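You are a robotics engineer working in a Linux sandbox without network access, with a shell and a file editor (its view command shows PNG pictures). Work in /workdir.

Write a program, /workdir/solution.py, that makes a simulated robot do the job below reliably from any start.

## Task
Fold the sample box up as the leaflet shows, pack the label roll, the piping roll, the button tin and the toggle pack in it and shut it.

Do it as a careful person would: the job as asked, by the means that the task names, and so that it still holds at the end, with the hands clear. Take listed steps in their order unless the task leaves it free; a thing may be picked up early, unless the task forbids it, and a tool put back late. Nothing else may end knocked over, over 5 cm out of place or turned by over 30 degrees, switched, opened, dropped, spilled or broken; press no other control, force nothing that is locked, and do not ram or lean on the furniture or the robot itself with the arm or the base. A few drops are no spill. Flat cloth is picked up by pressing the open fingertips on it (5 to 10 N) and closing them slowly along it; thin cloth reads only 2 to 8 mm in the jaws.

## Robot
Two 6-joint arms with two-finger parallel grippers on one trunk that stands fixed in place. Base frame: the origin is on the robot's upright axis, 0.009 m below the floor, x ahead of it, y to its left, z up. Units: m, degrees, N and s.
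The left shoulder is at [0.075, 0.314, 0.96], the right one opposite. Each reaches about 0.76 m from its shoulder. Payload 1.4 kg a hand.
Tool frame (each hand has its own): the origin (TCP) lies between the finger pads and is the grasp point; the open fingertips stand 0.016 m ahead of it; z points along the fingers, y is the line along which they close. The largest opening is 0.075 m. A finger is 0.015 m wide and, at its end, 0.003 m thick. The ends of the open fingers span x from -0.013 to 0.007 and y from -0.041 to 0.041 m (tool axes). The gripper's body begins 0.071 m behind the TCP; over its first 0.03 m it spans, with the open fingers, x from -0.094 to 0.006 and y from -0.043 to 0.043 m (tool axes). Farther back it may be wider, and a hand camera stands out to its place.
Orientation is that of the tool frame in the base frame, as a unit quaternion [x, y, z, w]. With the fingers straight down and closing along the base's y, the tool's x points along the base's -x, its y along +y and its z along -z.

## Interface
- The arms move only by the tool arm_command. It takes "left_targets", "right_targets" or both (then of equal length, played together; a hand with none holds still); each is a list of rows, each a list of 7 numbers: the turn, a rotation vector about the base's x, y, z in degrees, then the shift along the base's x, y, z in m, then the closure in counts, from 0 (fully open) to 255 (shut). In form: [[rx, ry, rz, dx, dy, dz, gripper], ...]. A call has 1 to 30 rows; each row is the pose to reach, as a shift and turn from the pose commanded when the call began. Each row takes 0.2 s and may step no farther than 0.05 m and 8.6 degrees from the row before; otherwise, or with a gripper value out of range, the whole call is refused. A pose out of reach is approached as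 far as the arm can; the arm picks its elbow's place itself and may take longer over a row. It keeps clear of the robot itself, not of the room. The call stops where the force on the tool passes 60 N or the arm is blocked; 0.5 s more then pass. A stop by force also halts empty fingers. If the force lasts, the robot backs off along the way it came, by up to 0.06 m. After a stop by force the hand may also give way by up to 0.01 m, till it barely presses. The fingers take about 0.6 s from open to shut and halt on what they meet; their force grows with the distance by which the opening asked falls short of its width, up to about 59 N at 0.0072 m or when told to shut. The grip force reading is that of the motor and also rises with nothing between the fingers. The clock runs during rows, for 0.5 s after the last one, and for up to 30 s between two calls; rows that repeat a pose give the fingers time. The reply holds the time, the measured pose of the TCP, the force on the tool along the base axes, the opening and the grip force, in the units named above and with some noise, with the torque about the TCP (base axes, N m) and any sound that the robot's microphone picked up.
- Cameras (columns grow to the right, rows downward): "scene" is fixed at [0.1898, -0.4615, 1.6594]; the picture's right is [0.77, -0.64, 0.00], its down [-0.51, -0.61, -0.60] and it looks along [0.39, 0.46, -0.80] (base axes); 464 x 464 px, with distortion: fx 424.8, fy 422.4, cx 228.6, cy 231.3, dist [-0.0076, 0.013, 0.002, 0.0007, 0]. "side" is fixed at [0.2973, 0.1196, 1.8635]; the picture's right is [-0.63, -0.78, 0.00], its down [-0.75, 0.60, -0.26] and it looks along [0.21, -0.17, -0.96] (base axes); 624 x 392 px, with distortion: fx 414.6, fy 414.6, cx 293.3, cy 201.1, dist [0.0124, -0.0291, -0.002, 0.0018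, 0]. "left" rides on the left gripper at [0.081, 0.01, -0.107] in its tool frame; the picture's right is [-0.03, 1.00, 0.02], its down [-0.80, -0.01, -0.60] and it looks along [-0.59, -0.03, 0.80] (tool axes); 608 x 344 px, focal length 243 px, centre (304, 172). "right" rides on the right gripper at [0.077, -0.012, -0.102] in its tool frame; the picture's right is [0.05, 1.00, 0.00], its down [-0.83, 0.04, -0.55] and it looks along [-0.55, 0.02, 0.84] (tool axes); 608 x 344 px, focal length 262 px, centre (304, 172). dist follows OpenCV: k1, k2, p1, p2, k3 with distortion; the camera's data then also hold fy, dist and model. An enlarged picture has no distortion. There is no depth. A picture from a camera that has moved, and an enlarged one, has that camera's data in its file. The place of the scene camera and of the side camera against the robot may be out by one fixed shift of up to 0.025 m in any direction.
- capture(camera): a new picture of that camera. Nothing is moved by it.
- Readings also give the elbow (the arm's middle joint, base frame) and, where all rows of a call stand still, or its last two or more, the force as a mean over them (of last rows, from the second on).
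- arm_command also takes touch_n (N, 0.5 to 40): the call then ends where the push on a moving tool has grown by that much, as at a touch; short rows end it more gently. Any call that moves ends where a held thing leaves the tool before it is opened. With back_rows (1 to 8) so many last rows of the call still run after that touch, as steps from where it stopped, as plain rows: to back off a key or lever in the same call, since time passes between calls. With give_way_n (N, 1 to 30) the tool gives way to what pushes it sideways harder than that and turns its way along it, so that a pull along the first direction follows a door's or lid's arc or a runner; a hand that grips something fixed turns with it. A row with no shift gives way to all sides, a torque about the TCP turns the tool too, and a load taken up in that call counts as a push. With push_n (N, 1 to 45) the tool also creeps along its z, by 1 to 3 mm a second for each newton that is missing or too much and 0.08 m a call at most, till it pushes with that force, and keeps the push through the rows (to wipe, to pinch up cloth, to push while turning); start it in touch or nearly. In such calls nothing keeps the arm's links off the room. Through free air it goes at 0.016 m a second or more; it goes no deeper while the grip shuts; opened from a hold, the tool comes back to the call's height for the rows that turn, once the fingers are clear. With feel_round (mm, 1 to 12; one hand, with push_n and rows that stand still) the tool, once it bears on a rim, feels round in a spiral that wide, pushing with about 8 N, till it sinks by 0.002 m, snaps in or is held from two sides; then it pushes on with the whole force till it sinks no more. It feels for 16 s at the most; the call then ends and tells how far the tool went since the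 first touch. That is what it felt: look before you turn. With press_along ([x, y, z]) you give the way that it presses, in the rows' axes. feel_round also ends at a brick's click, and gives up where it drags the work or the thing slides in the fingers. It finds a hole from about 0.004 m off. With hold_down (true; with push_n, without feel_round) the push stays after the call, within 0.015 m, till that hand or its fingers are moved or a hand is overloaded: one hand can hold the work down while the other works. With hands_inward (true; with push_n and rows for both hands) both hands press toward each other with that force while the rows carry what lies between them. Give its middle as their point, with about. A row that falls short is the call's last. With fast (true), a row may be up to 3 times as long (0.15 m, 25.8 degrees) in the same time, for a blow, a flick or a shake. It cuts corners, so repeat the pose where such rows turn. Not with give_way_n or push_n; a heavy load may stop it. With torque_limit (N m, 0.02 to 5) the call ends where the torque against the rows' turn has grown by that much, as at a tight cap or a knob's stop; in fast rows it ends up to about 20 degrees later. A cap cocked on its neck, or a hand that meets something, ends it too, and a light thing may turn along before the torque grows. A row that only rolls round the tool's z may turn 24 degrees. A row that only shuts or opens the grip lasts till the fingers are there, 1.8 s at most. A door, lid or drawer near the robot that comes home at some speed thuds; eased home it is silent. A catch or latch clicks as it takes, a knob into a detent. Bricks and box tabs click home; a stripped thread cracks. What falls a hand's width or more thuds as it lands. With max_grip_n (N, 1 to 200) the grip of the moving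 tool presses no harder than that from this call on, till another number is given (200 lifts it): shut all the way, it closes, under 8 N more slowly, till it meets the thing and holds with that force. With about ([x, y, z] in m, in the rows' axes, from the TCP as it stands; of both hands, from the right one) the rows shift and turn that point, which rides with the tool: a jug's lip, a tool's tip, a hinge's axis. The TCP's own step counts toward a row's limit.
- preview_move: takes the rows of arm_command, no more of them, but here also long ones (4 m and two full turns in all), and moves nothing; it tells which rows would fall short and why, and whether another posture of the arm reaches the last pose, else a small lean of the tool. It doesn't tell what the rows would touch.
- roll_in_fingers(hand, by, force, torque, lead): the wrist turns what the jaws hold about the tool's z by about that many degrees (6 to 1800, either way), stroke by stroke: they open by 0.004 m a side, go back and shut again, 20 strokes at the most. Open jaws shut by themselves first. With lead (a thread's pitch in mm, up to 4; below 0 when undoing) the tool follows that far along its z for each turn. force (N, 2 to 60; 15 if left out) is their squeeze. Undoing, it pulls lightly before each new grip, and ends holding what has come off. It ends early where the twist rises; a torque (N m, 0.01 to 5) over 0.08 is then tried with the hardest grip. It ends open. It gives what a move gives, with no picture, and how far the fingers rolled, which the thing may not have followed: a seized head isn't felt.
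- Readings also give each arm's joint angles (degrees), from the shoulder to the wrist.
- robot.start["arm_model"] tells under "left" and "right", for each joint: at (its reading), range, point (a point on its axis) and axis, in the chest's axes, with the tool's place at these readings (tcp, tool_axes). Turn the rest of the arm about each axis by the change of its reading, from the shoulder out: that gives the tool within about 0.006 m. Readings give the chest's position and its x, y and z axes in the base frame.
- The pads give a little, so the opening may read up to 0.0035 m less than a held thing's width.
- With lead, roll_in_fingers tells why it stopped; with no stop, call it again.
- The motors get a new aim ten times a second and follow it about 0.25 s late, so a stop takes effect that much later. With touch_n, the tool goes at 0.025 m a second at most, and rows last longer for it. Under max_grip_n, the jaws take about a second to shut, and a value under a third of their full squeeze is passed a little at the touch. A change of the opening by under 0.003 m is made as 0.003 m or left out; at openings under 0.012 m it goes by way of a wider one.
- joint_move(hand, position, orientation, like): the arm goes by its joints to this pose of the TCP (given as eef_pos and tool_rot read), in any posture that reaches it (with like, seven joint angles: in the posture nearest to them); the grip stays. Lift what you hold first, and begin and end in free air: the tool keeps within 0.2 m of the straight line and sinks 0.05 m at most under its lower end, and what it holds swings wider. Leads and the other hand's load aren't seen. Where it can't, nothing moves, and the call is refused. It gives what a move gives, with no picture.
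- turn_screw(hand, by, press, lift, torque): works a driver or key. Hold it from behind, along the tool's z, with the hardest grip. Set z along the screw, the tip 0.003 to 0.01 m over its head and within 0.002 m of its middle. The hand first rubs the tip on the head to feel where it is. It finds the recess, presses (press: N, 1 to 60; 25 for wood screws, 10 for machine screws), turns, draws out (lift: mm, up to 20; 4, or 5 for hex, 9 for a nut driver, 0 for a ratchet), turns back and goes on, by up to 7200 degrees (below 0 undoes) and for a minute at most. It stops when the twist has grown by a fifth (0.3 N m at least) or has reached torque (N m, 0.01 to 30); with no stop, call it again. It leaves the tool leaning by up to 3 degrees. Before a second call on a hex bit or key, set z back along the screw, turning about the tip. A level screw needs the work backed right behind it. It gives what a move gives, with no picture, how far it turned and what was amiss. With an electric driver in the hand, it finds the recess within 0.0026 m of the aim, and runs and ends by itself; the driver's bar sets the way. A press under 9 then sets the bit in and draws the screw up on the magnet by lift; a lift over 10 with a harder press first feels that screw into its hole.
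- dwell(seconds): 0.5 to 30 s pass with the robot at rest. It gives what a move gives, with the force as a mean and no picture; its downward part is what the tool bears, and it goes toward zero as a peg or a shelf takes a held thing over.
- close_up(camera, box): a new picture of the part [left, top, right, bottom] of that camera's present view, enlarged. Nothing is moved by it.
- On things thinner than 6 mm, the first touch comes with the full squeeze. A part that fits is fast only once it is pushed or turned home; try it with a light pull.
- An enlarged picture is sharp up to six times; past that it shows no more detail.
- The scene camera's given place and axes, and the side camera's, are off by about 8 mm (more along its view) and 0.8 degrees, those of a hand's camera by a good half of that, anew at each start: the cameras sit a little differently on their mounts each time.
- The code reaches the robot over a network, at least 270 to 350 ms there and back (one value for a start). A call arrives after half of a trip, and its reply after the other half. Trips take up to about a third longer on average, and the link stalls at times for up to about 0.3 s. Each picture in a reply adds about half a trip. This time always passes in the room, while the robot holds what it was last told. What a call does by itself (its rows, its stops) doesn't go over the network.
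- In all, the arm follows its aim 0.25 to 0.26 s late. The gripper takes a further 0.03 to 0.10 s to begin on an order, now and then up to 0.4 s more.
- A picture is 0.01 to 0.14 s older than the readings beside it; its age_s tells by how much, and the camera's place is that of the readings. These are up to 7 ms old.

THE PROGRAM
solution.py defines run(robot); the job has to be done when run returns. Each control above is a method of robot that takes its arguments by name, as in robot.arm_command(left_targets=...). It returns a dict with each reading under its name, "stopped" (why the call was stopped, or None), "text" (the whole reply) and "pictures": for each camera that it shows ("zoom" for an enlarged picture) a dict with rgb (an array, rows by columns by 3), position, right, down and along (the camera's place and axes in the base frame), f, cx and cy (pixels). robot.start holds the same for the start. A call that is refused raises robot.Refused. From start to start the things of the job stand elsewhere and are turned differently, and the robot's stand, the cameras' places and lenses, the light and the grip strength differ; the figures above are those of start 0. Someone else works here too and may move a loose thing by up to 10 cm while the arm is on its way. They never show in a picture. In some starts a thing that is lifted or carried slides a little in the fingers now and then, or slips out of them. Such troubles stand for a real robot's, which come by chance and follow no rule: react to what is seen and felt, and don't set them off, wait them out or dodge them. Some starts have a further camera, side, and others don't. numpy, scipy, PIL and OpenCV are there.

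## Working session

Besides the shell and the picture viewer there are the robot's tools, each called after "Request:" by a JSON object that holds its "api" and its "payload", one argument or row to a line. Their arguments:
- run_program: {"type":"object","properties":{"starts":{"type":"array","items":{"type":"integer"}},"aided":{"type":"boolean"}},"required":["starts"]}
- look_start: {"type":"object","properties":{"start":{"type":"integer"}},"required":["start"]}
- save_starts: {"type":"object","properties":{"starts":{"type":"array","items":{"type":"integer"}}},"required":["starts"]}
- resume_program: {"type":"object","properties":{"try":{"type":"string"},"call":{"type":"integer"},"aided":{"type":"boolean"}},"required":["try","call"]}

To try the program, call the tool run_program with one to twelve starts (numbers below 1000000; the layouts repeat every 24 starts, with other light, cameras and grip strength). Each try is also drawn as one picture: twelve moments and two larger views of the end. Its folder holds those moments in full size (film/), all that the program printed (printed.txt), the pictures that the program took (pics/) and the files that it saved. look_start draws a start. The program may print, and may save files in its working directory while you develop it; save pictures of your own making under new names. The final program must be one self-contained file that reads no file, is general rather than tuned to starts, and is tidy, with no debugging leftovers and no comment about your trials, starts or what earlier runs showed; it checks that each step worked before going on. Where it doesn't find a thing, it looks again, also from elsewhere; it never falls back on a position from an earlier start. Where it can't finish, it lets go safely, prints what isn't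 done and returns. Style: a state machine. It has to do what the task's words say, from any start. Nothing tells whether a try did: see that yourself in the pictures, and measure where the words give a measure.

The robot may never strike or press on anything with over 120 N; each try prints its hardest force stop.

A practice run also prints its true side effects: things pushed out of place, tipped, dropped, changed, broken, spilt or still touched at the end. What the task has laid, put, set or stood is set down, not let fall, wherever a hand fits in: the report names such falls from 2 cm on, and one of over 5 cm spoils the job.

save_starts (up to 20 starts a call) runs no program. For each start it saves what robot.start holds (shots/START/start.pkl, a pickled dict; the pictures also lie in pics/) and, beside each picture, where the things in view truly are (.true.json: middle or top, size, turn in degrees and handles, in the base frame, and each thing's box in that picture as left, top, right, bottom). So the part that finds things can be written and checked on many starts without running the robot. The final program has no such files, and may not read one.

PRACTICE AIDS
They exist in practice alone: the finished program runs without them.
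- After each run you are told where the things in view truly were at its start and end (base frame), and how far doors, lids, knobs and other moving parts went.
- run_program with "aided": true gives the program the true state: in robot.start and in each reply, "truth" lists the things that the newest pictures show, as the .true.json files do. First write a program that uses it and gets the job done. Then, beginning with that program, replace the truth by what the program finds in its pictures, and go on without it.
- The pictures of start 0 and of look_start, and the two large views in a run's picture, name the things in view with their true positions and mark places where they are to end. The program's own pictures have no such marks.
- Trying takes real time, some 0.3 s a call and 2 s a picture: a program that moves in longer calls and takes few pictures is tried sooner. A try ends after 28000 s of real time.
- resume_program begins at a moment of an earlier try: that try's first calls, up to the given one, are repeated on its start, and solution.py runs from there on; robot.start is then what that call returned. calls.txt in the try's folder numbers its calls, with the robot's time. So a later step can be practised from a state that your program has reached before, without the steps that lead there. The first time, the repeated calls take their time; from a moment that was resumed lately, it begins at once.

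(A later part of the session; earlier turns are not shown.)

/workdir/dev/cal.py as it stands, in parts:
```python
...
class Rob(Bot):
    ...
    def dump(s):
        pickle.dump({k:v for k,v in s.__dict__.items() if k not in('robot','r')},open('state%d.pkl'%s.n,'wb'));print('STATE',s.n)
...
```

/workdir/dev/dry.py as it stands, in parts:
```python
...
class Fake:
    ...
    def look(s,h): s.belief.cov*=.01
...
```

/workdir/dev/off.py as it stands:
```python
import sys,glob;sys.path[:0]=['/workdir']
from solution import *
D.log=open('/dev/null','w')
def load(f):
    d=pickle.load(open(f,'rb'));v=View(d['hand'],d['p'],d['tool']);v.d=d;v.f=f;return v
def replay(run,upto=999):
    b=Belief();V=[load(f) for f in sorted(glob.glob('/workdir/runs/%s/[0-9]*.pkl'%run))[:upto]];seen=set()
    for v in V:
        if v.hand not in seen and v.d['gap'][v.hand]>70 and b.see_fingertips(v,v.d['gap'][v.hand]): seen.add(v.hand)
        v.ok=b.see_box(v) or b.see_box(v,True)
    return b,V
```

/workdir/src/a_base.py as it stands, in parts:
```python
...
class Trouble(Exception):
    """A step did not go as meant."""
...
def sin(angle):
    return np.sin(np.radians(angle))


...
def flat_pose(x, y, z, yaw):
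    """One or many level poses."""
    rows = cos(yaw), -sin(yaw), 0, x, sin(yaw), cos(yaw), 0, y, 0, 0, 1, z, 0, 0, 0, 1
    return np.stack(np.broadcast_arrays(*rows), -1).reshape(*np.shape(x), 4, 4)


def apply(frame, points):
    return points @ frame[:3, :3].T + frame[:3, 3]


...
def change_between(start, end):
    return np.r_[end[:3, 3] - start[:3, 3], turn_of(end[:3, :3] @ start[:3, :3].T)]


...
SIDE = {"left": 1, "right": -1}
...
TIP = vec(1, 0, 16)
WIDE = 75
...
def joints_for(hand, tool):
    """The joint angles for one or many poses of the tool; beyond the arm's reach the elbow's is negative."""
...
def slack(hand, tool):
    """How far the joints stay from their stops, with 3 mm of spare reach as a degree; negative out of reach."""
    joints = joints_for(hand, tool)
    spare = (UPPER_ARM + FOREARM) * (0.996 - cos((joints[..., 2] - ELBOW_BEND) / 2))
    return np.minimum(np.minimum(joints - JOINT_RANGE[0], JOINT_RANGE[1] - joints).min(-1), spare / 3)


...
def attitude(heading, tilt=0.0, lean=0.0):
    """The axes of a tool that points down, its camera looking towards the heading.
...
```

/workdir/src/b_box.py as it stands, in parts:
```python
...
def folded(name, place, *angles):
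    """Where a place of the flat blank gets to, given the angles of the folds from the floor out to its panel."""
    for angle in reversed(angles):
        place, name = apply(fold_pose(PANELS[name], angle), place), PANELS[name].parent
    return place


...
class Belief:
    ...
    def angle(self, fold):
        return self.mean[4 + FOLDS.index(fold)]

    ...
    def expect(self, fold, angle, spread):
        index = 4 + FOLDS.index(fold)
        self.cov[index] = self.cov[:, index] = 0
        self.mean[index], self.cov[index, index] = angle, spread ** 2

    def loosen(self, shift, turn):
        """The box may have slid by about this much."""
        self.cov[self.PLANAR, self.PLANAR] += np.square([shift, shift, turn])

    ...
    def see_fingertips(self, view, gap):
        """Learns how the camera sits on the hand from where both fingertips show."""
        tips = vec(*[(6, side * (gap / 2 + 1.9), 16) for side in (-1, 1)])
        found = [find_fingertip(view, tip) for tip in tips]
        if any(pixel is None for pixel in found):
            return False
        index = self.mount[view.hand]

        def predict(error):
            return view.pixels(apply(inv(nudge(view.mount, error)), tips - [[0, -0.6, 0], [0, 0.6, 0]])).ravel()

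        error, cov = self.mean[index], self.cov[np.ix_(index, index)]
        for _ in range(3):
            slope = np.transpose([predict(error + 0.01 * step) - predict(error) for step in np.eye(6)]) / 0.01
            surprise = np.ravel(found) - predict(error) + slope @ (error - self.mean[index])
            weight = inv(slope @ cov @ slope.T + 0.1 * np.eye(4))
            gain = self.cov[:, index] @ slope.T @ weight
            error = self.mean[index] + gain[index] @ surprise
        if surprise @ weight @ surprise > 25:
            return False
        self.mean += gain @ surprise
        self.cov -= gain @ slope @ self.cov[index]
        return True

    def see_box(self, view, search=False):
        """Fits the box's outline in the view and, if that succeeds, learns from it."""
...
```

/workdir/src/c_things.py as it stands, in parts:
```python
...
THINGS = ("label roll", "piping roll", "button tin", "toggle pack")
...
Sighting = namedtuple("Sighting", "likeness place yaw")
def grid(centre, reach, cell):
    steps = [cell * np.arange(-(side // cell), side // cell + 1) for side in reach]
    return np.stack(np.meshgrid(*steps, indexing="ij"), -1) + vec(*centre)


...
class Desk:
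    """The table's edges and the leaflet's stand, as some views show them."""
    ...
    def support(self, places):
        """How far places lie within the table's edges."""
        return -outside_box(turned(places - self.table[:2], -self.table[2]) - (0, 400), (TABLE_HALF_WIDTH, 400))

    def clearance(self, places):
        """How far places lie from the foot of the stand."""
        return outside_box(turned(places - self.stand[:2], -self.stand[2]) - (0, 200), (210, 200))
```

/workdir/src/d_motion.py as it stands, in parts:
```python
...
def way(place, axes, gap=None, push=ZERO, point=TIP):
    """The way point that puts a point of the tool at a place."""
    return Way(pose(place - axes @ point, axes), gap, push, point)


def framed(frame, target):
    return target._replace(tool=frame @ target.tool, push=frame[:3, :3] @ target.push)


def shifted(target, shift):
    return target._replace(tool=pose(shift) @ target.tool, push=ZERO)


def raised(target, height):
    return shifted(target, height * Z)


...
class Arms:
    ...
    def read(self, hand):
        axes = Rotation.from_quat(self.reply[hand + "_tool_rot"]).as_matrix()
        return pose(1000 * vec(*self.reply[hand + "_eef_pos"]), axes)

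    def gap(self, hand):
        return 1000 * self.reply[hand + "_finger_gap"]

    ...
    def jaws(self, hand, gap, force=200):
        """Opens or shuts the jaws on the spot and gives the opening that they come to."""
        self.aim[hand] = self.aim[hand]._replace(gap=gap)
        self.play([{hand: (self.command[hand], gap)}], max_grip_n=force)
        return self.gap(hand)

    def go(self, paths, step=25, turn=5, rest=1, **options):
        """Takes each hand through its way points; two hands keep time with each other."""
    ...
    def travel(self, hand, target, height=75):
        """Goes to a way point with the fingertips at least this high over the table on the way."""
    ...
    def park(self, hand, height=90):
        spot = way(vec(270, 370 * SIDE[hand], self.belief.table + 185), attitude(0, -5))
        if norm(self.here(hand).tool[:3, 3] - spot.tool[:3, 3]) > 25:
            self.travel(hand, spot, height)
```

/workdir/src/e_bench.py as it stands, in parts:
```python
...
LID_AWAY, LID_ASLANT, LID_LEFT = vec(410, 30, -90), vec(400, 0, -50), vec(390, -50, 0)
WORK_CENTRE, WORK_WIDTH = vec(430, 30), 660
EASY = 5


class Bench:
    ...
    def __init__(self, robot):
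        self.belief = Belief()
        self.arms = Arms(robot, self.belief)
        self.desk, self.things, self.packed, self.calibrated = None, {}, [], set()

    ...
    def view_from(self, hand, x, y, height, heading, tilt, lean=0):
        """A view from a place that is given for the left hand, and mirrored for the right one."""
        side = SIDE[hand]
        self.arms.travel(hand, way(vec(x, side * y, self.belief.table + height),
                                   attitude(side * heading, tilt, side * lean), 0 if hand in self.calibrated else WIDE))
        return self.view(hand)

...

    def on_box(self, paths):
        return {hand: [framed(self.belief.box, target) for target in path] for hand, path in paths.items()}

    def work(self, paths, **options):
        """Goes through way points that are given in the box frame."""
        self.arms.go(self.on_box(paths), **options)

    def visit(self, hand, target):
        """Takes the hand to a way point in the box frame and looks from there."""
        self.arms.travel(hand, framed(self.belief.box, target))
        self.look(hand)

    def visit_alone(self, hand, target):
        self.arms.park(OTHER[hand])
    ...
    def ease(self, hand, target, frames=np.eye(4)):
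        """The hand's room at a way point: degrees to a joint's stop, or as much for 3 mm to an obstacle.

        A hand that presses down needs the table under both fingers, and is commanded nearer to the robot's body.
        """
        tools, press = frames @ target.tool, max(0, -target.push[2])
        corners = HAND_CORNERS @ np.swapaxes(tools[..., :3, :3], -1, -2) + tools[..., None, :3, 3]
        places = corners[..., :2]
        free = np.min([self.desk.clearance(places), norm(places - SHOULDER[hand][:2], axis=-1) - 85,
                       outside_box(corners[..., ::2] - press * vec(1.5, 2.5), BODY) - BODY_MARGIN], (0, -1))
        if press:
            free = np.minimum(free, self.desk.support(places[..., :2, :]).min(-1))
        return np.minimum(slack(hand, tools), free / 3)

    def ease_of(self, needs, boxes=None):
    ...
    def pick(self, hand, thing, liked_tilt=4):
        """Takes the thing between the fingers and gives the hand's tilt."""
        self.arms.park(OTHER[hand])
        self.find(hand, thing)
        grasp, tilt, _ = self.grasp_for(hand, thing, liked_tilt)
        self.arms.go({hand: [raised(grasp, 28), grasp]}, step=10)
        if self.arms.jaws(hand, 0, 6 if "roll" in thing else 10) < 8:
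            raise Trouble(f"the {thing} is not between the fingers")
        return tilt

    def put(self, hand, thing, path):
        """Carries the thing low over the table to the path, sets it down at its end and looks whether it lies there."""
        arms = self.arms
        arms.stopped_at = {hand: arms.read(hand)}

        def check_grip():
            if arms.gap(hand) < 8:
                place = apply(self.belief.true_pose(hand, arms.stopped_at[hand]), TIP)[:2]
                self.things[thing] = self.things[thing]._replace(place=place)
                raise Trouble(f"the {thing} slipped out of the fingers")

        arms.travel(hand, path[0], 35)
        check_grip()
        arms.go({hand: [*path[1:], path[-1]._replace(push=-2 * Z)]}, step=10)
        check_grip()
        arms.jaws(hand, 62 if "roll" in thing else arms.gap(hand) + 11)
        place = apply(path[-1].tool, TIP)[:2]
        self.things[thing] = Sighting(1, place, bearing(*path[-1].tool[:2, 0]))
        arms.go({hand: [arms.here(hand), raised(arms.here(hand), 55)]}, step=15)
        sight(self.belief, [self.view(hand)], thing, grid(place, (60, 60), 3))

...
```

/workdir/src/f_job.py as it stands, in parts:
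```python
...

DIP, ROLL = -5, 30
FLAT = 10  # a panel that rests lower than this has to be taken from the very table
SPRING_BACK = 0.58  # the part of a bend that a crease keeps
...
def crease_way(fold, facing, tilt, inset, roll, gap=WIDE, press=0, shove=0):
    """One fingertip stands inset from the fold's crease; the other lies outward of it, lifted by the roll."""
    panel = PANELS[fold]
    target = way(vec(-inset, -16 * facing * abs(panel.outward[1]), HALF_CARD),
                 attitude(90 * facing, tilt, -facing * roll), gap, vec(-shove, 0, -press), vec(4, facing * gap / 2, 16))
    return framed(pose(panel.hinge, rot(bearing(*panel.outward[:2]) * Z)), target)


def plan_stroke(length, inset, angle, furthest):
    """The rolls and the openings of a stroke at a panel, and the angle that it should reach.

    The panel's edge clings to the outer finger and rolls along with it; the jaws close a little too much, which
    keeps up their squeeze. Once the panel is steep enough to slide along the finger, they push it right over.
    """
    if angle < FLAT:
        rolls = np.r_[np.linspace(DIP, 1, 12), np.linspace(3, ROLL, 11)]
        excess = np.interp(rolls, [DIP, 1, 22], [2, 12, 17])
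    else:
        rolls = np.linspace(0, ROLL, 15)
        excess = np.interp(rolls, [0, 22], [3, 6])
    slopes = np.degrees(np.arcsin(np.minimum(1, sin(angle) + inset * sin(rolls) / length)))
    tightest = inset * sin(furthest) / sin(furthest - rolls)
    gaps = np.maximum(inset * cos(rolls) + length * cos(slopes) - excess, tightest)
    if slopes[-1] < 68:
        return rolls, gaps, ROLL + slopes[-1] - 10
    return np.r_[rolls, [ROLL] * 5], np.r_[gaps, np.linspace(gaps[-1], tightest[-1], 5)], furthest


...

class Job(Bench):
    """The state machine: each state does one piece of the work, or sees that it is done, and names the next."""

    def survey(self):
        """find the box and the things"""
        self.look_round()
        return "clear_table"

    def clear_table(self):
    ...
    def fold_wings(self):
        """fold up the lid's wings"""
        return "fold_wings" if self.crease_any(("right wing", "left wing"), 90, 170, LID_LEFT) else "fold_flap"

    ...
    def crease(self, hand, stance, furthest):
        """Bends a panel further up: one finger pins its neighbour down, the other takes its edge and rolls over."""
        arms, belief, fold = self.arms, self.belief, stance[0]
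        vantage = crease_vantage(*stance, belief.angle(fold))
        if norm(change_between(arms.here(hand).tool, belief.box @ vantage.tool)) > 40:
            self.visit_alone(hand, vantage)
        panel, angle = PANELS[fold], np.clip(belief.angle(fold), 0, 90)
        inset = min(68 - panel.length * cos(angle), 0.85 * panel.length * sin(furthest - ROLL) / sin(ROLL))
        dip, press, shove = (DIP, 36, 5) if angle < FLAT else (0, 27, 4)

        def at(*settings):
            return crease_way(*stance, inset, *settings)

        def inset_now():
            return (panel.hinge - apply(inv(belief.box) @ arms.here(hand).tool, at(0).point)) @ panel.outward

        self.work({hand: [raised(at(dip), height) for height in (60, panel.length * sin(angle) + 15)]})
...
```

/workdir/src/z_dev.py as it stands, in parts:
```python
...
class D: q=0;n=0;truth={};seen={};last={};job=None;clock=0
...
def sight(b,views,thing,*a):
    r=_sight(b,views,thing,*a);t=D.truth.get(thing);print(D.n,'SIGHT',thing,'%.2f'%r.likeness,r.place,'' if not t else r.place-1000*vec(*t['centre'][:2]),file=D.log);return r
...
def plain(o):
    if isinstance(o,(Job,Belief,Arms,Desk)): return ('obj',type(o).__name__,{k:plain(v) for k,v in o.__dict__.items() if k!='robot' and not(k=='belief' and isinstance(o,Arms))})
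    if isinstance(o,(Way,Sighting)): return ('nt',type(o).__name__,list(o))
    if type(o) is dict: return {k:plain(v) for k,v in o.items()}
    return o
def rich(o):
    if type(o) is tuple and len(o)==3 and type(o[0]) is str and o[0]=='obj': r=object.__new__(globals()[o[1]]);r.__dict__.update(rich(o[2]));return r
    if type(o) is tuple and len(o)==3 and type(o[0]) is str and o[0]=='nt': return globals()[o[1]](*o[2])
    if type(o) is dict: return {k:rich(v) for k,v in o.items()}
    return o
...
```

```bash
cd /workdir && cat src/a_base.py src/z_dev.py; cat build lg; grep -n "def plan_stroke" -A 22 runs/078_start4/solution.py; grep -n "    def crease(self" -A 32 runs/078_start4/solution.py; grep -n "^SPAN\|^DIP\|^ROLL\|^FLAT" runs/078_start4/solution.py
```

```text
"""Folds a die-cut mailer box, packs four small things in it and shuts it.

Lengths are in mm, angles in degrees and forces in N; poses are 4 x 4 matrices in the base frame.
The box frame lies in the middle of the box's floor, x towards its right side and y towards its lid.
"""
from collections import namedtuple
from itertools import product

import cv2
import numpy as np
from numpy.linalg import inv, norm
from scipy.ndimage import gaussian_filter1d, map_coordinates
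from scipy.spatial.transform import Rotation


class Trouble(Exception):
    """A step did not go as meant."""


# ---------------------------------------------------------------------------------------- geometry

X, Y, Z = np.eye(3)
ZERO = np.zeros(3)


def vec(*values):
    return np.array(values, float)


def unit(v):
    return v / norm(v, axis=-1, keepdims=True)


def dot(a, b):
    return (a * b).sum(-1)


def sin(angle):
    return np.sin(np.radians(angle))


def cos(angle):
    return np.cos(np.radians(angle))


def bearing(x, y):
    return np.degrees(np.arctan2(y, x))


def wrap(angle):
    return (angle + 180) % 360 - 180


def rot(turn):
    """The matrix of a rotation vector."""
    return cv2.Rodrigues(np.radians(turn))[0]


def turn_of(matrix):
    return Rotation.from_matrix(matrix[:3, :3]).as_rotvec(degrees=True)


def pose(place, axes=np.eye(3)):
    result = np.eye(4)
    result[:3, :3], result[:3, 3] = axes, place
    return result


def flat_pose(x, y, z, yaw):
    """One or many level poses."""
    rows = cos(yaw), -sin(yaw), 0, x, sin(yaw), cos(yaw), 0, y, 0, 0, 1, z, 0, 0, 0, 1
    return np.stack(np.broadcast_arrays(*rows), -1).reshape(*np.shape(x), 4, 4)


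def apply(frame, points):
    return points @ frame[:3, :3].T + frame[:3, 3]


def nudge(frame, change):
    """The frame shifted by change[:3] and turned on the spot by change[3:]."""
    return pose(frame[:3, 3] + change[:3], rot(change[3:]) @ frame[:3, :3])


def change_between(start, end):
    return np.r_[end[:3, 3] - start[:3, 3], turn_of(end[:3, :3] @ start[:3, :3].T)]


def blend(start, end, part):
    return nudge(start, part * change_between(start, end))


def strides(start, end, step, turn):
    """How many steps of at most this length and turn lie between two poses."""
    change = change_between(start, end)
    return max(1, int(np.ceil(max(norm(change[:3]) / step, norm(change[3:]) / turn))))


# ---------------------------------------------------------------------------------------- the arms

SIDE = {"left": 1, "right": -1}
OTHER = {"left": "right", "right": "left"}
SHOULDER = {hand: vec(60, 300 * side, 960) for hand, side in SIDE.items()}
COLLAR, UPPER_ARM, FOREARM, WRIST, ELBOW_BEND = 20, 264, np.hypot(245, 60), 73.9, bearing(245, 60)
WRIST_TO_TOOL = vec(44.5, 0, 166.2)
JOINT_RANGE = vec([-148, -88, 25, -88, 2, -118], [173, 118, 175, 88, 178, 118])
JOINT_STIFFNESS = vec(80, 80, 80, 10, 10, 10)  # N m / rad
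FINGERS_DOWN = np.diag([-1.0, 1.0, -1.0])
BODY, BODY_MARGIN = vec(116, 828), 45  # the x and z of the trunk's front upper edge, and how far the hands keep off
TIP = vec(1, 0, 16)
WIDE = 75
HAND_CORNERS = vec(*[(x, side * y, z) for x, y, z in [(0, 41, 16), (-95, 45, -55), (100, 22, -110), (-45, 54, -170)]
                     for side in (1, -1)])


def chain(hand, joints):
    """The tool's pose, and a point on the axis and the axis of each joint."""
    side = SIDE[hand]
    plane = rot(-side * joints[0] * Z)
    shoulder = SHOULDER[hand] + COLLAR * plane[:, 0]
    elbow = shoulder + UPPER_ARM * plane @ rot(joints[1] * Y)[:, 2]
    cuff = elbow + FOREARM * plane @ rot((joints[1] + joints[2] - ELBOW_BEND) * Y)[:, 2]
    link = plane @ rot(joints[1:4].sum() * Y)
    wrist = cuff + WRIST * link[:, 2]
    axes = link @ rot(-side * (joints[4] - 90) * X) @ rot(-side * joints[5] * Z)
    return (pose(wrist + axes @ WRIST_TO_TOOL, axes),
            vec(SHOULDER[hand], shoulder, elbow, cuff, wrist, wrist),
            vec(-side * Z, plane[:, 1], plane[:, 1], plane[:, 1], -side * link[:, 0], -side * axes[:, 2]))


def joints_for(hand, tool):
    """The joint angles for one or many poses of the tool; beyond the arm's reach the elbow's is negative."""
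    side, (across, closing, along, place) = SIDE[hand], np.moveaxis(tool[..., :3, :], -1, 0)
    wrist = place - tool[..., :3, :3] @ WRIST_TO_TOOL - SHOULDER[hand]
    radial = unit(wrist * [1, 1, 0])
    normal = radial[..., [1, 0, 2]] * [-1, 1, 0]
    link = unit(along - dot(along, normal)[..., None] * normal)
    cuff = wrist - WRIST * link
    out, up = dot(cuff, radial) - COLLAR, cuff @ Z
    stretch = (out ** 2 + up ** 2 - UPPER_ARM ** 2 - FOREARM ** 2) / (2 * UPPER_ARM * FOREARM)
    bend = np.degrees(np.arccos(np.clip(stretch, -1, 1)))
    lift = bearing(up, out) - bearing(UPPER_ARM + FOREARM * cos(bend), FOREARM * sin(bend))
    pitch = bearing(link @ Z, dot(link, radial)) % 360 - lift - bend - ELBOW_BEND
    elbow = np.where(stretch <= 1, bend + ELBOW_BEND, UPPER_ARM + FOREARM - np.hypot(out, up))
    hinge = link[..., 2:] * radial - dot(link, radial)[..., None] * Z
    return np.stack([-side * bearing(radial @ X, radial @ Y), lift, elbow, pitch,
                     90 + side * np.degrees(np.arcsin(dot(along, normal))),
                     -side * bearing(dot(hinge, across), -dot(hinge, closing))], -1)


def slack(hand, tool):
    """How far the joints stay from their stops, with 3 mm of spare reach as a degree; negative out of reach."""
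    joints = joints_for(hand, tool)
    spare = (UPPER_ARM + FOREARM) * (0.996 - cos((joints[..., 2] - ELBOW_BEND) / 2))
    return np.minimum(np.minimum(joints - JOINT_RANGE[0], JOINT_RANGE[1] - joints).min(-1), spare / 3)


def levers(hand, joints, point):
    """The torque on each joint (N m) per newton at a point of the tool, one row a joint."""
    tool, pivots, axes = chain(hand, joints)
    return np.cross(axes, apply(tool, point) - pivots) / 1000


def weight_torques(hand, joints):
    tool, pivots, axes = chain(hand, joints)
    masses = [(1, 1.4, pivots[1:3].mean(0)), (2, 1.0, pivots[2:4].mean(0)), (4, 0.85, pivots[4]),
              (5, 0.6, pivots[4] + tool[:3, :3] @ vec(3, 0, 75))]
    return sum((np.arange(6) <= last) * np.cross(axes, centre - pivots)[:, 2] * -0.00981 * mass
               for last, mass, centre in masses)


def attitude(heading, tilt=0.0, lean=0.0):
    """The axes of a tool that points down, its camera looking towards the heading.

    With tilt the fingers point that way too; with lean they point to the left of it.
    """
    return rot(heading * Z) @ rot(lean * X) @ rot(-tilt * Y) @ FINGERS_DOWN


import sys,pickle,time
from PIL import Image
np.set_printoptions(precision=1,suppress=True,linewidth=220)
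class D: q=0;n=0;truth={};seen={};last={};job=None;clock=0
def short(n): return ''.join(w[0] for w in n.split())
def note(r):
    D.seen={t['name'].replace('sample box ','').replace('lid flap','flap').replace('lid wing','wing'):t for t in r.get('truth',[])};D.truth.update(D.seen);D.clock=r.get('clock',D.clock)
def true_box():
    T=D.seen if 'sample box' in D.seen else D.truth
    if 'sample box' not in T: return None
    a=[(0,0)];b=[T['sample box']['centre'][:2]]
    for n in('left side','right side','front wall','back wall'):
        if n in T: a.append(PANELS[n].hinge[:2]);b.append(T[n]['pivot'][:2])
    a=np.array(a)@[1,1j];b=np.array(b)@[1,1j]*1000;k=np.sum((b-b.mean())*np.conj(a-a.mean()))+3000*np.exp(1j*np.radians(T['sample box']['yaw']));k/=abs(k);c=b.mean()-k*a.mean()
    return vec(c.real,c.imag,T['sample box']['centre'][2]*1000,np.degrees(np.angle(k)))
def changes():
    out=[]
    for n,t in sorted(D.seen.items()):
        if 'now' in t and abs(t['now']-D.last.get(n,0))>1.4: out.append('%s=%.0f'%(short(n),t['now']));D.last[n]=t['now']
    b=true_box()
    if b is not None:
        b=np.r_[b,D.truth['sample box'].get('tilt',0)]
        if abs(b-D.last.get('box',0)).max()>1.9: out.append('box%s'%np.round(b).astype(int));D.last['box']=b
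    return ' '.join(out)
def where():
    f=sys._getframe(2)
    while f and (not isinstance(f.f_locals.get('self'),Bench) or f.f_code.co_name=='work'): f=f.f_back
    return '%s:%d'%(f.f_code.co_name,f.f_lineno-f.f_code.co_firstlineno) if f else ''
_call=Arms.call
def call(self,control,**k):
    D.n+=1;r=_call(self,control,**k);note(r)
    if control=='capture':
        p=r['pictures'][k['camera']]
        pickle.dump(dict(p=p,hand=k['camera'],tool=self.read(k['camera']) if k['camera'] in SIDE else None,gap={h:self.gap(h) for h in SIDE},truth=D.truth,box=true_box(),mean=self.belief.mean,cov=self.belief.cov),open('%03d.pkl'%D.n,'wb'));Image.fromarray(p['rgb']).save('%03d.png'%D.n);return r
    ex=[l[:170] for l in r['text'].split('\n') if not l.startswith(('left_','right_','chest','clock','left joints','right joints','stops so far','stopped'))]
    hs=[]
    for h in SIDE:
        if h+'_targets' in k:
            B=self.belief.box;pt=self.aim[h].point.copy();pt[1]=np.sign(pt[1])*self.gap(h)/2;p=apply(inv(B)@self.here(h).tool,pt)
            if p[2]<100: hs.append('%s%s g%.0f/%.0f'%(h[0],np.round(p).astype(int),self.gap(h),r[h+'_finger_force'])+(' F%s'%np.round(B[:3,:3].T@self.aim[h].push).astype(int) if norm(self.aim[h].push)>.5 else ''))
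    print(D.n,where(),*hs,'|',changes(),*([str(r['stopped'])[:90]] if r['stopped'] else []),*ex,file=D.log)
    return r
Arms.call=call
_refine=OutlineFit.refine
def refine(self,s):
    r=_refine(self,s);D.q=max(D.q,r[0]);return r
OutlineFit.refine=refine
_see=Belief.see_box
def see(self,view,search=False):
    D.q=0;t=time.process_time();tip=lambda:apply(inv(self.box)@self.true_pose(view.hand,view.tool),TIP);a=tip();ok=_see(self,view,search);b=true_box()
    e=['%s%+.0f'%(short(n),self.angle(n)-D.seen[n]['now']) for n in FOLDS if n in D.seen and abs(self.angle(n)-D.seen[n]['now'])>2.5]
    if b is None: e=['%s=%.0f'%(short(n),self.angle(n)) for n in FOLDS if abs(self.angle(n)-D.last.get(n,0))>2];D.last.update({n:self.angle(n) for n in FOLDS if abs(self.angle(n)-D.last.get(n,0))>2})
    print(D.n,'SEE' if ok else 'MISS',view.hand[0],'search'*search,'q%.2f'%D.q,'moved',np.round(tip()-a).astype(int),'err' if b is not None else 'box',np.round(self.mean[:4] if b is None else wrap(self.mean[:4]-b)).astype(int),*e,file=D.log);return ok
Belief.see_box=see
_tips=Belief.see_fingertips
def tips(self,view,gap):
    ok=_tips(self,view,gap);print(D.n,'TIPS',ok,self.mean[self.mount[view.hand]],file=D.log);return ok
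Belief.see_fingertips=tips
_sight=sight
def sight(b,views,thing,*a):
    r=_sight(b,views,thing,*a);t=D.truth.get(thing);print(D.n,'SIGHT',thing,'%.2f'%r.likeness,r.place,'' if not t else r.place-1000*vec(*t['centre'][:2]),file=D.log);return r
_bring=Bench.bring
def bring(self,needs,usual):
    r=_bring(self,needs,usual);print(D.n,'BRING',r,self.belief.mean[[0,1,3]].round(),*[h[0]+str([int(self.ease(h,t,self.belief.box)) for t in ts]).replace(' ','') for h,ts in needs.items()],'crowd %.0f'%self.crowding(self.belief.mean[[0,1,3]]),file=D.log);return r
Bench.bring=bring
_crease=Job.crease
def crease(self,hand,stance,furthest):
    f=stance[0];a=self.belief.angle(f);print(D.n,'STROKE',hand,*stance,'%.0f'%a,file=D.log);_crease(self,hand,stance,furthest)
    D.idle=0 if self.belief.angle(f)>max(a+2,8) else getattr(D,'idle',0)+1
    if D.idle>=CFG.get('idle',4): raise KeyError('no progress')
Job.crease=crease
def plain(o):
    if isinstance(o,(Job,Belief,Arms,Desk)): return ('obj',type(o).__name__,{k:plain(v) for k,v in o.__dict__.items() if k!='robot' and not(k=='belief' and isinstance(o,Arms))})
    if isinstance(o,(Way,Sighting)): return ('nt',type(o).__name__,list(o))
    if type(o) is dict: return {k:plain(v) for k,v in o.items()}
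    return o
def rich(o):
    if type(o) is tuple and len(o)==3 and type(o[0]) is str and o[0]=='obj': r=object.__new__(globals()[o[1]]);r.__dict__.update(rich(o[2]));return r
    if type(o) is tuple and len(o)==3 and type(o[0]) is str and o[0]=='nt': return globals()[o[1]](*o[2])
    if type(o) is dict: return {k:rich(v) for k,v in o.items()}
    return o
def run(robot):
    import traceback
    D.log=open('log.txt','w',1);cfg=dict(CFG);state='survey';job=Job(robot)
    if robot.start['clock']>0:
        j,state,D.n,D.truth,D.last=pickle.load(open('/workdir/runs/'+cfg['resume'],'rb'));j=rich(j);job.arms.__dict__.update(j.__dict__.pop('arms').__dict__);job.__dict__.update(j.__dict__);job.arms.belief=job.belief;job.arms.reply=robot.start;state=cfg.get('state',state)
    note(robot.start);D.job=job;fails=0
    for tick in range(cfg.get('ticks',150)):
        pickle.dump((plain(job),state,D.n,D.truth,D.last),open('state%d'%D.n,'wb'));print('==',state,D.n,'t%.0f'%D.clock,file=D.log)
        if state is None or state==cfg.get('until'): break
        try: state=getattr(job,state)()
        except Trouble as e:
            print('TROUBLE',e,file=D.log);fails+=1
            if fails>cfg.get('fails',0): break
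            job.back_off()
        except Exception: traceback.print_exc(file=D.log);break
    else: pickle.dump((plain(job),state,D.n,D.truth,D.last),open('state%d'%D.n,'wb'));print('== end',state,D.n,file=D.log)
#!/bin/sh
# ./build final | ./build "dict-args e.g. resume='054_start2/state26',ticks=3,until='x',fails=0,state='y'"
cd /workdir; cat src/[a-f]_*.py > solution.py; [ "$1" = final ] || { cat src/z_dev.py src/z_exp.py; echo "CFG=dict($1)"; } >> solution.py; python3 -m py_compile solution.py
#!/bin/sh
# ./lg [run] : the log, compact; ./lg run all : more
f=${1:-$(./last)}; [ -d $f ] || f=$(ls -d runs/$f* | head -1)
grep -v 'view_from\|look_round\| visit[a-z_]*:.*| $\|[0-9] | $' $f/log.txt | sed 's/ wt[+-][0-9]\| iw-[0-9]\| [lr][fb]e[+-][34]//g;s/  */ /g;s/\[ /[/g;s/ | $//;s/; the commanded pose.*//' | { [ "$2" = all ] && cat || grep -v 'SEE.*q\(1\|0.[89]\).*\]$\|BRING True\|^== fold_[sw]\| hold:[0-9]* [^|]*$'; } | cut -c1-170 | head -${N:-70}
1166:def plan_stroke(length, angle, furthest):
1167-    """The inset, the rolls and the openings of the next stroke at a panel, and the angle that it should reach.
1168-
1169-    The panel's edge clings to the outer finger and rolls along with it; the jaws close a little too much, which
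1170-    keeps up their squeeze. Once the panel is steep enough to slide along the finger, they push it right over.
1171-    """
1172-    inset = min(68 - length * cos(min(angle, 90)), 0.72 * length * sin(furthest - ROLL) / sin(ROLL))
1173-    rolls = np.linspace(-3.5 if angle < 8 else 0, ROLL, 15)
1174-    slopes = np.degrees(np.arcsin(np.minimum(1, sin(angle) + inset * sin(rolls) / length)))
1175-    excess = np.interp(rolls, [1, 22], [7, 16] if angle < 8 else [3, 6])
1176-    tightest = inset * sin(furthest) / sin(furthest - rolls)
1177-    gaps = np.maximum(inset * cos(rolls) + length * cos(slopes) - excess, tightest)
1178-    if slopes[-1] < 68:
1179-        return inset, rolls, gaps, ROLL + slopes[-1] - 8
1180-    return inset, np.r_[rolls, [ROLL] * 5], np.r_[gaps, np.linspace(gaps[-1], tightest[-1], 5)], furthest
1181-
1182-
1183-def crease_vantage(fold, facing, tilt, angle):
1184-    """From here the panel's edge shows against the table, in a place that tells its angle."""
1185-    return raised(crease_way(fold, facing, tilt, np.interp(angle, [25, 80], [-15, 145]), 0), 65)
1186-
1187-
1188-def crease_needs(hand, *stance):
1435:    def crease(self, hand, stance, furthest):
1436-        """Bends a panel further up: one finger pins its neighbour down, the other takes its edge and rolls over."""
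1437-        arms, belief, fold = self.arms, self.belief, stance[0]
1438-        vantage = crease_vantage(*stance, belief.angle(fold))
1439-        if norm(change_between(arms.here(hand).tool, belief.box @ vantage.tool)) > 40:
1440-            self.visit_alone(hand, vantage)
1441-        angle, length = belief.angle(fold), PANELS[fold].length
1442-        inset, rolls, gaps, reached = plan_stroke(length, angle, furthest)
1443-        press, shove = (36, 6) if angle < 8 else (27, 4)
1444-
1445-        def at(*settings):
1446-            return crease_way(*stance, inset, *settings)
1447-
1448-        belief.loosen(4, 2)
1449-        belief.expect(fold, SPRING_BACK * reached, 10)
1450-        self.work({hand: [raised(at(0), height) for height in (60, length * sin(angle) + 12)]})
1451-        self.work({hand: [at(rolls[0] + 1), at(rolls[0] + 1, WIDE, 4), at(rolls[0], WIDE, press),
1452-                          *(at(rolls[0], gap, press, 4) for gap in np.arange(gaps[0], WIDE - 2, 3.5)[::-1])]}, step=6)
1453-        self.work({hand: [at(roll, gap, press, shove) for roll, gap in zip(rolls, gaps)]})
1454-        arms.wait(5)
1455-        opening = [at(ROLL, *step) for step in np.linspace((gaps[-1], press), (WIDE, 15), 7)]
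1456-        self.work({hand: [*opening, at(ROLL - 4), raised(at(10), 25), raised(at(0), 60),
1457-                          crease_vantage(*stance, belief.angle(fold))]})
1458-        self.look(hand)
1459-
1460-    def bend_ear(self, flank, end):
1461-        """Twists an ear far enough inward, loosely between the fingers, for it to spring back square."""
1462-        arms, hand, fold, furthest = self.arms, flank, f"{flank} {end} ear", EAR_BEND[end]
1463-        angle = self.belief.angle(fold)
1464-
1465-        def sweep(start, finish):
1466-            return [ear_way(flank, end, step, 5) for step in np.linspace(start, finish, 9)]
1467-
1148:ROLL = 30
```

```bash
cd /workdir && python3 - <<'E'
import re
p='src/f_job.py';s=open(p).read()
a=s.index('    if angle < FLAT:\n        rolls = np.r_');b=s.index('    slopes = np.degrees')
s=s[:a]+'''    rolls = np.linspace(DIP if angle < FLAT else 0, ROLL, 15)
    excess = np.interp(rolls, [1, 22], [7, 16] if angle < FLAT else [3, 6])
'''+s[b:]
s=s.replace('DIP, ROLL = -5, 30','DIP, ROLL = -3.5, 30')
a=s.index('        dip, press, shove = (DIP');b=s.index('        self.work({hand: [at(roll, gap, press, shove) for roll, gap in zip(rolls, gaps)]})')
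s=s[:a]+'''        dip, press, shove = (DIP, 36, 6) if angle < FLAT else (0, 27, 4)

        def at(*settings):
            return crease_way(*stance, inset, *settings)

        self.work({hand: [raised(at(0), height) for height in (60, panel.length * sin(angle) + 12)]})
        self.work({hand: [at(dip + 1), at(dip + 1, WIDE, 4)]}, step=6)
        inset = (panel.hinge - apply(inv(belief.box) @ arms.here(hand).tool, at(0).point)) @ panel.outward
        rolls, gaps, reached = plan_stroke(panel.length, inset, angle, furthest)
        belief.loosen(4, 2)
        belief.expect(fold, SPRING_BACK * reached, 10)
        self.work({hand: [at(dip, WIDE, press), *(at(dip, gap, press, 4) for gap in np.arange(gaps[0], WIDE - 2, 3.5)[::-1])]})
'''+s[b:]
s=s.replace('90, 170, LID_LEFT)','90, 170, LID_ASLANT)')
s=s.rstrip('\n')+'''

    def recover(self):
        """Gets the hands out of whatever they were at, and finds the box afresh."""
        self.let_go()
        if self.desk is not None:
            self.find_box()


def run(robot):
    job, state, upset = Job(robot), STATES[0], False
    rounds, troubles = Counter(), Counter()
    while state and rounds[state] < MOST_ROUNDS and troubles[state] < MOST_TROUBLES:
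        rounds[state] += 1
        try:
            if upset:
                job.recover()
            state, upset = getattr(job, state)(), False
        except (Trouble, robot.Refused) as trouble:
            print(f"While trying to {getattr(job, state).__doc__}: {trouble}.")
            troubles[state] += 1
            upset = True
    job.let_go()
    for undone in STATES[STATES.index(state):] if state else ():
        print(f"Not done: {getattr(job, undone).__doc__}.")
'''
s=s.replace('''class Job(Bench):''','''STATES = ("survey", "clear_table", "fold_sides", "fold_ears", "fold_front", "fold_wings", "fold_flap", "raise_back",
          "pack", "shut")
MOST_ROUNDS, MOST_TROUBLES = 45, 8  # in any one state


class Job(Bench):''')
open(p,'w').write(s)

p='src/a_base.py';s=open(p).read()
s=s.replace('from collections import namedtuple','from collections import Counter, namedtuple\nfrom contextlib import suppress')
open(p,'w').write(s)

p='src/e_bench.py';s=open(p).read()
s=s.replace('''        self.arms.travel(hand, framed(self.belief.box, target))
        self.look(hand)

    def visit_alone''','''        for _ in range(3):
            self.arms.travel(hand, framed(self.belief.box, target))
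            self.look(hand)
            if norm(change_between(self.arms.here(hand).tool, self.belief.box @ target.tool)) < 25:
                return
        raise Trouble(f"the {hand} hand does not get to the box")

    def visit_alone''')
s=s.replace('''    def on_box(self, paths):''','''    def find_box(self):
        """Looks for the box from high up, with either hand."""
        self.belief.loosen(15, 6)
        found = False
        for hand in SIDE:
            view = self.view_from(hand, 270, 160, 215, -25, -8)
            found = self.belief.see_box(view) or self.belief.see_box(view, search=True) or found
            self.arms.park(hand)
            if not found:
                self.belief.loosen(50, 20)
        if not found:
            raise Trouble("the box is not to be seen")

    def let_go(self):
        """Puts back a thing that is held, and draws both hands off the work, as far as they are able to."""
        arms, mishaps = self.arms, (Trouble, self.arms.robot.Refused)
        for hand in SIDE:
            with suppress(*mishaps):
                arms.go({hand: [arms.here(hand)]})
        for hand in sorted(SIDE, key=lambda hand: -arms.read(hand)[2, 3]):
            with suppress(*mishaps):
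                if hand in self.taken_at and arms.gap(hand) > EMPTY:
                    arms.travel(hand, raised(self.taken_at[hand], 30), 65)
                    arms.go({hand: [self.taken_at[hand]]}, step=10)
                self.taken_at.pop(hand, None)
                here = arms.here(hand)
                if apply(here.tool, TIP)[2] < self.belief.table + 150:
                    arms.jaws(hand, min(WIDE, arms.gap(hand) + 30 * (arms.gap(hand) > 1)))
                    with suppress(Trouble):
                        arms.go({hand: [shifted(here, -65 * here.tool[:3, 2])]}, step=15)
                arms.park(hand, 215 if self.belief.angle("back wall") > 10 else 90)

    def on_box(self, paths):''')
s=s.replace('''        self.desk, self.things, self.packed, self.calibrated = None, {}, [], set()''','''        self.desk, self.calibrated = None, set()
        self.things, self.taken_at, self.packed = {}, {}, []''')
s=s.replace('EASY = 5\n','EASY = 5\nEMPTY = 8  # the jaws hold no thing where they close further\n')
s=s.replace('''        if self.arms.jaws(hand, 0, 6 if "roll" in thing else 10) < 8:''','''        self.taken_at[hand] = grasp._replace(gap=None)
        if self.arms.jaws(hand, 0, 6 if "roll" in thing else 10) < EMPTY:''')
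s=s.replace('if arms.gap(hand) < 8:','if arms.gap(hand) < EMPTY:')
s=s.replace('''        place = apply(path[-1].tool, TIP)[:2]
        self.things[thing] = Sighting(1,''','''        del self.taken_at[hand]
        place = apply(path[-1].tool, TIP)[:2]
        self.things[thing] = Sighting(1,''')
s=s.replace('''        return np.minimum(slack(hand, tools), free / 3)
''','''        if press > 25:
            free = np.minimum(free, 75 - 1.5 * abs(joints_for(hand, tools)[..., 5]))
        return np.minimum(slack(hand, tools), free / 3)
''')
s=s.replace('''is commanded nearer to the robot's body.
''','''is commanded nearer to the robot's body.
        One that presses hard is steady only while its wrist is hardly twisted.
''')
open(p,'w').write(s)
p='src/z_dev.py';s=open(p).read()
s=s.replace('''        try: state=getattr(job,state)()
        except Trouble as e:
            print('TROUBLE',e,file=D.log);fails+=1
            if fails>cfg.get('fails',0): break
            job.back_off()
''','''        try:
            if upset: job.recover()
            upset=False;state=getattr(job,state)()
        except (Trouble,robot.Refused) as e:
            print('TROUBLE',e,file=D.log);fails+=1;upset=True
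            if fails>cfg.get('fails',0): break
''').replace("D.job=job;fails=0","D.job=job;fails=0;upset=cfg.get('upset',False)")
s=s.rstrip('\n')+"\n    if state is None: job.let_go()\n"
open(p,'w').write(s)
E
./build "" && cat dev/dry.py
```

```text
# offline dry run of the job from a dumped state with an ideal robot and no vision: python3 dev/dry.py run/stateN [state] [ticks]
import sys;sys.path[:0]=['/workdir/dev']
from off import *
import solution as S
class Fake:
    Refused=KeyError
    def __init__(s,a): s.a=a;s.T={h:a.read(h) for h in SIDE};s.g={h:75 for h in SIDE};s.rows=0
    def r(s):
        d=dict(text='heard: click, click',stopped=None,clock=s.rows*.2)
        for h in SIDE: d.update({h+'_eef_pos':s.T[h][:3,3]/1000,h+'_tool_rot':Rotation.from_matrix(s.T[h][:3,:3]).as_quat(),h+'_finger_gap':s.g[h]/1000,h+'_finger_force':0})
        return d
    def arm_command(s,**k):
        w=S.where()
        for h in SIDE:
            if h+'_targets' in k: s.T[h]=s.a.aim[h].tool;s.g[h]=max(s.a.aim[h].gap,45 if w[:3] in('pic','put','cre') else 10 if w[:10]=='fold_front' else 3);n=len(k[h+'_targets'])
        s.rows+=n+3;return s.r()
    def dwell(s,seconds): s.rows+=5*seconds;return s.r()
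def dry(f,state=None,ticks=80):
    j,st,*_=pickle.load(open('/workdir/runs/'+f,'rb'));j=rich(j);j.__dict__.setdefault('packed',[]);j.arms.belief=j.belief;j.arms.robot=Fake(j.arms);st=state or st;out=[]
    def look(s,h): s.belief.cov*=.01
    Bench.look=look;Bench.view=lambda s,h:None;S.sight=lambda b,v,t,p:Sighting(1,p.mean((0,1)),0);Bench.find=lambda s,h,t:s.arms.travel(h,raised(s.grasp_for(h,t)[0],50))
    for i in range(ticks):
        p=j.belief.mean[[0,1,3]].copy()
        try: n=getattr(j,st)()
        except Trouble as e:
            import traceback;out.append('TROUBLE %s %s'%(e,[f'{t.name}:{t.lineno}' for t in traceback.extract_tb(e.__traceback__)[1:-2]]));break
        q=j.belief.mean[[0,1,3]]
        if norm(p-q)>1: out.append('%s%s'%(st[-9:],np.round([*q[:2],wrap(q[2])]).astype(int)))
        st=n
        if st is None: break
    print(f,*out,st,'t%.0f'%D.clock);return j
if __name__=='__main__':
    D.log=open('/tmp/dry.log','w');dry(sys.argv[1],*sys.argv[2:3])
```

```bash
cd /workdir && cat dev/off.py | head -20; ls runs/053_start0 | head -30 | tr '\n' ' '; ls /tmp/*.pkl | tr '\n' ' '; ls runs | tail -3
```

```text
import sys,glob;sys.path[:0]=['/workdir']
from solution import *
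D.log=open('/dev/null','w')
def load(f):
    d=pickle.load(open(f,'rb'));v=View(d['hand'],d['p'],d['tool']);v.d=d;v.f=f;return v
def replay(run,upto=999):
    b=Belief();V=[load(f) for f in sorted(glob.glob('/workdir/runs/%s/[0-9]*.pkl'%run))[:upto]];seen=set()
    for v in V:
        if v.hand not in seen and v.d['gap'][v.hand]>70 and b.see_fingertips(v,v.d['gap'][v.hand]): seen.add(v.hand)
        v.ok=b.see_box(v) or b.see_box(v,True)
    return b,V
004.pkl 004.png 006.pkl 006.png 008.pkl 008.png 010.pkl 010.png 012.pkl 012.png 014.pkl 014.png 016.pkl 016.png 018.pkl 018.png 020.pkl 020.png 022.pkl 022.png 024.pkl 024.png 026.pkl 026.png calls.txt film film.png log.txt pics printed.txt /tmp/D.pkl /tmp/body.pkl /tmp/s0.pkl /tmp/s1.pkl /tmp/s10.pkl /tmp/s11.pkl /tmp/s2.pkl /tmp/s3.pkl /tmp/s4.pkl /tmp/s5.pkl /tmp/s6.pkl /tmp/s7.pkl /tmp/s8.pkl /tmp/s9.pkl 080_start4
081_start4
082_start4
```

```bash
cd /workdir && mkdir -p runs/000_dry && cat > dev/mkdry.py <<'E'
import sys;sys.path[:0]=['/workdir/dev']
from off import *
j0,*_=pickle.load(open('/workdir/runs/054_start4/state51','rb'))
for n in range(12):
    b,V=pickle.load(open('/tmp/s%d.pkl'%n,'rb'));j=rich(j0);j.belief=b;j.desk=Desk(b,V);places=grid((430,0),(330,600),3)
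    allowed=np.minimum(j.desk.support(places),j.desk.clearance(places))>10
    j.things={t:sight(b,V,t,places,allowed) for t in THINGS};j.packed=[];j.taken_at={}
    pickle.dump((plain(j),'clear_table'),open('/workdir/runs/000_dry/s%d'%n,'wb'))
E
sed -i "s/j.__dict__.setdefault('packed',\[\]);/j.__dict__.setdefault('packed',[]);j.__dict__.setdefault('taken_at',{});/" dev/dry.py
sed -i "s#D.log=open('/tmp/dry.log','w');#D.log=open('/tmp/dry%s.log'%(sys.argv[1][9:] if 'dry' in sys.argv[1] else ''),'w');#" dev/dry.py
export OMP_NUM_THREADS=1; time python3 dev/mkdry.py && time (seq 0 11 | xargs -P2 -I{} python3 dev/dry.py 000_dry/s{} 2>&1 | sed 's/  */ /g;s/\[ /[/g;s/fold_//g' | cut -c1-420)
```

```text
000_dry/s0 old_sides[410 30 -62] old_sides[420 46 -106] ears[416 11 -72] old_front[462 -39 -124] old_front[481 34 -69] old_wings[342 103 -86] old_wings[312 -65 -56] aise_back[390 -50 0] TROUBLE the left hand cannot reach its work ['raise_back:1401', 'lift_lid:1553', 'work:990'] raise_back t819
000_dry/s1 old_sides[420 46 -106] ears[416 16 -72] old_front[449 -11 -115] old_front[496 20 -75] old_wings[337 96 -87] old_wings[315 -66 -56] aise_back[390 -50 0] pack[398 1 -50] shut[390 -50 0] None t1066
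000_dry/s2 ears[416 17 -72] ears[413 43 -102] old_front[459 -31 -122] old_front[493 26 -71] old_wings[346 108 -85] old_wings[315 -65 -57] aise_back[390 -50 0] pack[399 2 -50] shut[390 -50 0] None t1094
000_dry/s3 ears[415 14 -72] ears[413 37 -103] old_front[430 22 -105] old_front[494 24 -71] old_wings[342 103 -86] old_wings[317 -66 -57] aise_back[390 -50 0] pack[400 1 -50] shut[390 -50 0] None t1099
000_dry/s4 ears[415 8 -73] old_front[423 37 -99] old_front[500 18 -73] old_wings[340 98 -87] old_wings[315 -63 -56] aise_back[390 -50 0] pack[400 1 -50] shut[390 -50 0] None t1042
000_dry/s6 TROUBLE the left hand cannot reach its work ['ears:1334', 'bend_ear:1538', 'work:990'] ears t255
000_dry/s5 old_sides[421 15 -71] ears[412 39 -103] old_front[437 10 -109] old_front[493 26 -72] old_wings[340 102 -86] old_wings[314 -64 -56] aise_back[390 -50 0] pack[399 1 -50] shut[390 -50 0] None t1067
000_dry/s7 old_sides[404 -49 104] ears[381 79 -56] ears[418 71 -65] ears[366 123 -85] TROUBLE the right hand cannot reach its work ['ears:1334', 'bend_ear:1532', 'work:990'] ears t421
000_dry/s8 old_sides[410 30 -122] ears[416 16 -72] old_front[462 -37 -124] old_front[493 24 -72] old_wings[344 106 -85] old_wings[317 -67 -57] aise_back[390 -50 0] pack[399 1 -50] shut[390 -50 0] None t1066
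000_dry/s9 old_sides[413 57 -105] ears[414 14 -72] old_front[417 42 -99] old_front[489 25 -74] old_wings[342 103 -86] old_wings[309 -61 -55] aise_back[390 -50 0] TROUBLE the left hand cannot reach its work ['raise_back:1401', 'lift_lid:1553', 'work:990'] raise_back t804
000_dry/s10 old_sides[427 18 -85] old_sides[419 71 -103] ears[416 12 -72] old_front[420 47 -94] old_front[495 26 -70] old_wings[343 104 -86] old_wings[307 -54 -54] aise_back[390 -50 0] pack[400 0 -50] shut[390 -50 0] None t1095
000_dry/s11 old_sides[407 35 145] ears[416 16 -72] ears[413 40 -103] old_front[440 9 -108] old_front[495 20 -73] old_wings[344 105 -85] old_wings[316 -66 -57] aise_back[390 -50 0] TROUBLE the left hand cannot reach its work ['raise_back:1401', 'lift_lid:1553', 'work:990'] raise_back t845
real	3m53.978s
user	3m46.490s
sys	0m1.881s

real	1m26.476s
user	2m43.475s
sys	0m5.945s
```

```bash
cd /workdir && grep -h 'BRING\|STROKE' /tmp/dry4.log | cut -c1-150 | sed 's/  */ /g' | head -40; echo; grep -h 'BRING' /tmp/dry6.log /tmp/dry7.log | cut -c1-150| sed 's/  */ /g'; grep -h BRING runs/07[2-7]_start4/log.txt | head -8 | sed 's/  */ /g'; sed -n '1532p;1538p;1553p' solution.py
```

```text
23 STROKE left left side -1 8 -0
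30 STROKE left left side -1 8 19
36 STROKE left left side -1 8 32
42 STROKE left left side -1 8 43
48 STROKE left right side 1 16 0
55 STROKE left right side 1 16 19
61 STROKE left right side 1 16 31
67 STROKE left right side 1 16 42
73 BRING True [ 437. 47. -105.] l[34] r[21,32,24,17,14,15] crowd 9
100 BRING False [415. 8. -73.] r[34] l[14,25,30,33,31,14] crowd 0
100 BRING True [415. 8. -73.] r[34] l[14,25,30,33,31,14] crowd 0
129 BRING False [423. 37. -99.] r[5,5,14,13] crowd 0
129 STROKE right inner wall -1 8 -0
144 BRING False [500. 18. -73.] l[42,31] r[14,14] crowd 0
144 BRING True [500. 18. -73.] l[42,31] r[14,14] crowd 0
185 BRING False [340. 98. -87.] l[17,14,38,19] crowd 0
185 STROKE left left wing -1 24 0
192 STROKE left left wing -1 24 24
198 STROKE left left wing -1 24 44
211 BRING False [315. -63. -56.] r[17,15,14,14] crowd 0
211 STROKE right right wing 1 24 0
218 STROKE right right wing 1 24 24
224 STROKE right right wing 1 24 43
230 STROKE left flap -1 24 -0
238 STROKE left flap -1 24 25
244 STROKE left flap -1 24 45
257 BRING False [390. -50. 0.] r[25] l[33,26,38] crowd 0
257 BRING True [390. -50. 0.] r[25] l[33,26,38] crowd 0
269 BRING True [390. -50. 0.] r[25] l[33,26,38] crowd 0
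298 BRING False [400. 1. -50.] l[20,14,16,16,20,23,23,22,34,25,27,27] r[33,21,24,25,33,21,23,24,28,29,29,29] crowd 0
298 BRING True [400. 1. -50.] l[20,14,16,16,20,23,23,22,34,25,27,27] r[33,21,24,25,33,21,23,24,28,29,29,29] crowd 0
340 BRING False [390. -50. -0.] r[39,34,34,34] l[28,40,37] crowd 0
340 BRING True [390. -50. -0.] r[39,34,34,34] l[28,40,37] crowd 0

74 BRING True [467. -81. -54.] r[9] l[16,6,10,14,12,10] crowd 0
28 BRING False [ 404. -49. -256.] r[21,13,26,36] crowd 4
87 BRING False [ 381. 79. -416.] l[13] r[-25,3,19,-30,-40,-28] crowd 0
94 BRING False [ 418. 71. -425.] r[17] l[14,28,29,45,42,14] crowd 0
94 BRING True [ 418. 71. -425.] r[17] l[14,28,29,45,42,14] crowd 0
123 BRING False [ 366. 123. -445.] l[19] r[6,10,19,9,6,6] crowd 0
123 BRING True [ 366. 123. -445.] l[19] r[6,10,19,9,6,6] crowd 0
239 BRING False [502. 32. -81.] l[56] r[12,22] crowd 0
239 BRING True [502. 32. -81.] l[56] r[12,22] crowd 0
239 BRING True [502. 32. -81.] l[56,29] r[12,22] crowd 0
290 BRING False [366. 68. -86.] l[57,14,56,22] crowd 0
325 BRING False [339. -22. -97.] r[20,9,19,23] crowd 0
340 BRING True [339. -20. -97.] r[20,7,19,22] crowd 0
        self.work({hand: [ear_way(flank, end, *step) for step in np.linspace((angle, 40), (taken, 5), 6)]
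        self.work({hand: [*sweep(furthest, 86), off, off, raised(off, 55)]})
        self.work({"left": [flap_way(wall, flap - wall / 6, 0, min(4, wall / 6)) for wall in np.linspace(0, 60, 21)]})
```

```bash
cd /workdir && grep -h STROKE runs/07[78]_start4/log.txt | awk '{print $3,$4,$5,$6,$7,$8}' | tr '\n' ';'; cat > /tmp/t.py <<'E'
import sys;sys.path[:0]=['/workdir/dev']
from off import *
B=flat_pose(390,-50,pickle.load(open('/tmp/s0.pkl','rb'))[0].mean[2],0)
print()
for tilt in (15,25,35):
  for w in (0,20,40,50,60):
    t=way(folded("flap", 264 * Y, w, 0, 74-w/6), attitude(0, tilt, w + 74-w/6 - 86));T=B@t.tool;print(tilt,w,joints_for('left',T).round(),round(slack('left',T)))
E
python3 /tmp/t.py
```

```text
15 0 [ 10.  26. 124.  13.  81.  13.] 51
15 20 [ 21.  21. 112.  34. 100.  19.] 54
15 40 [ 33.  28.  91.  59. 116.  30.] 29
15 50 [ 39.  37.  76.  74. 122.  37.] 14
15 60 [ 44.  49.  54.  93. 128.  44.] -5
25 0 [ 11.  20. 136.  -3.  84.  15.] 39
25 20 [ 23.  14. 124.  21. 103.  19.] 51
25 40 [ 36.  20. 103.  46. 121.  28.] 42
25 50 [ 41.  28.  89.  61. 128.  34.] 27
25 60 [ 46.  39.  71.  78. 134.  41.] 10
35 0 [ 13.  18. 146. -21.  88.  17.] 29
35 20 [ 25.   8. 135.   6. 108.  19.] 40
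35 40 [ 38.  14. 115.  32. 126.  25.] 52
35 50 [ 44.  21. 102.  47. 134.  30.] 41
35 60 [ 49.  31.  86.  63. 140.  37.] 25
```

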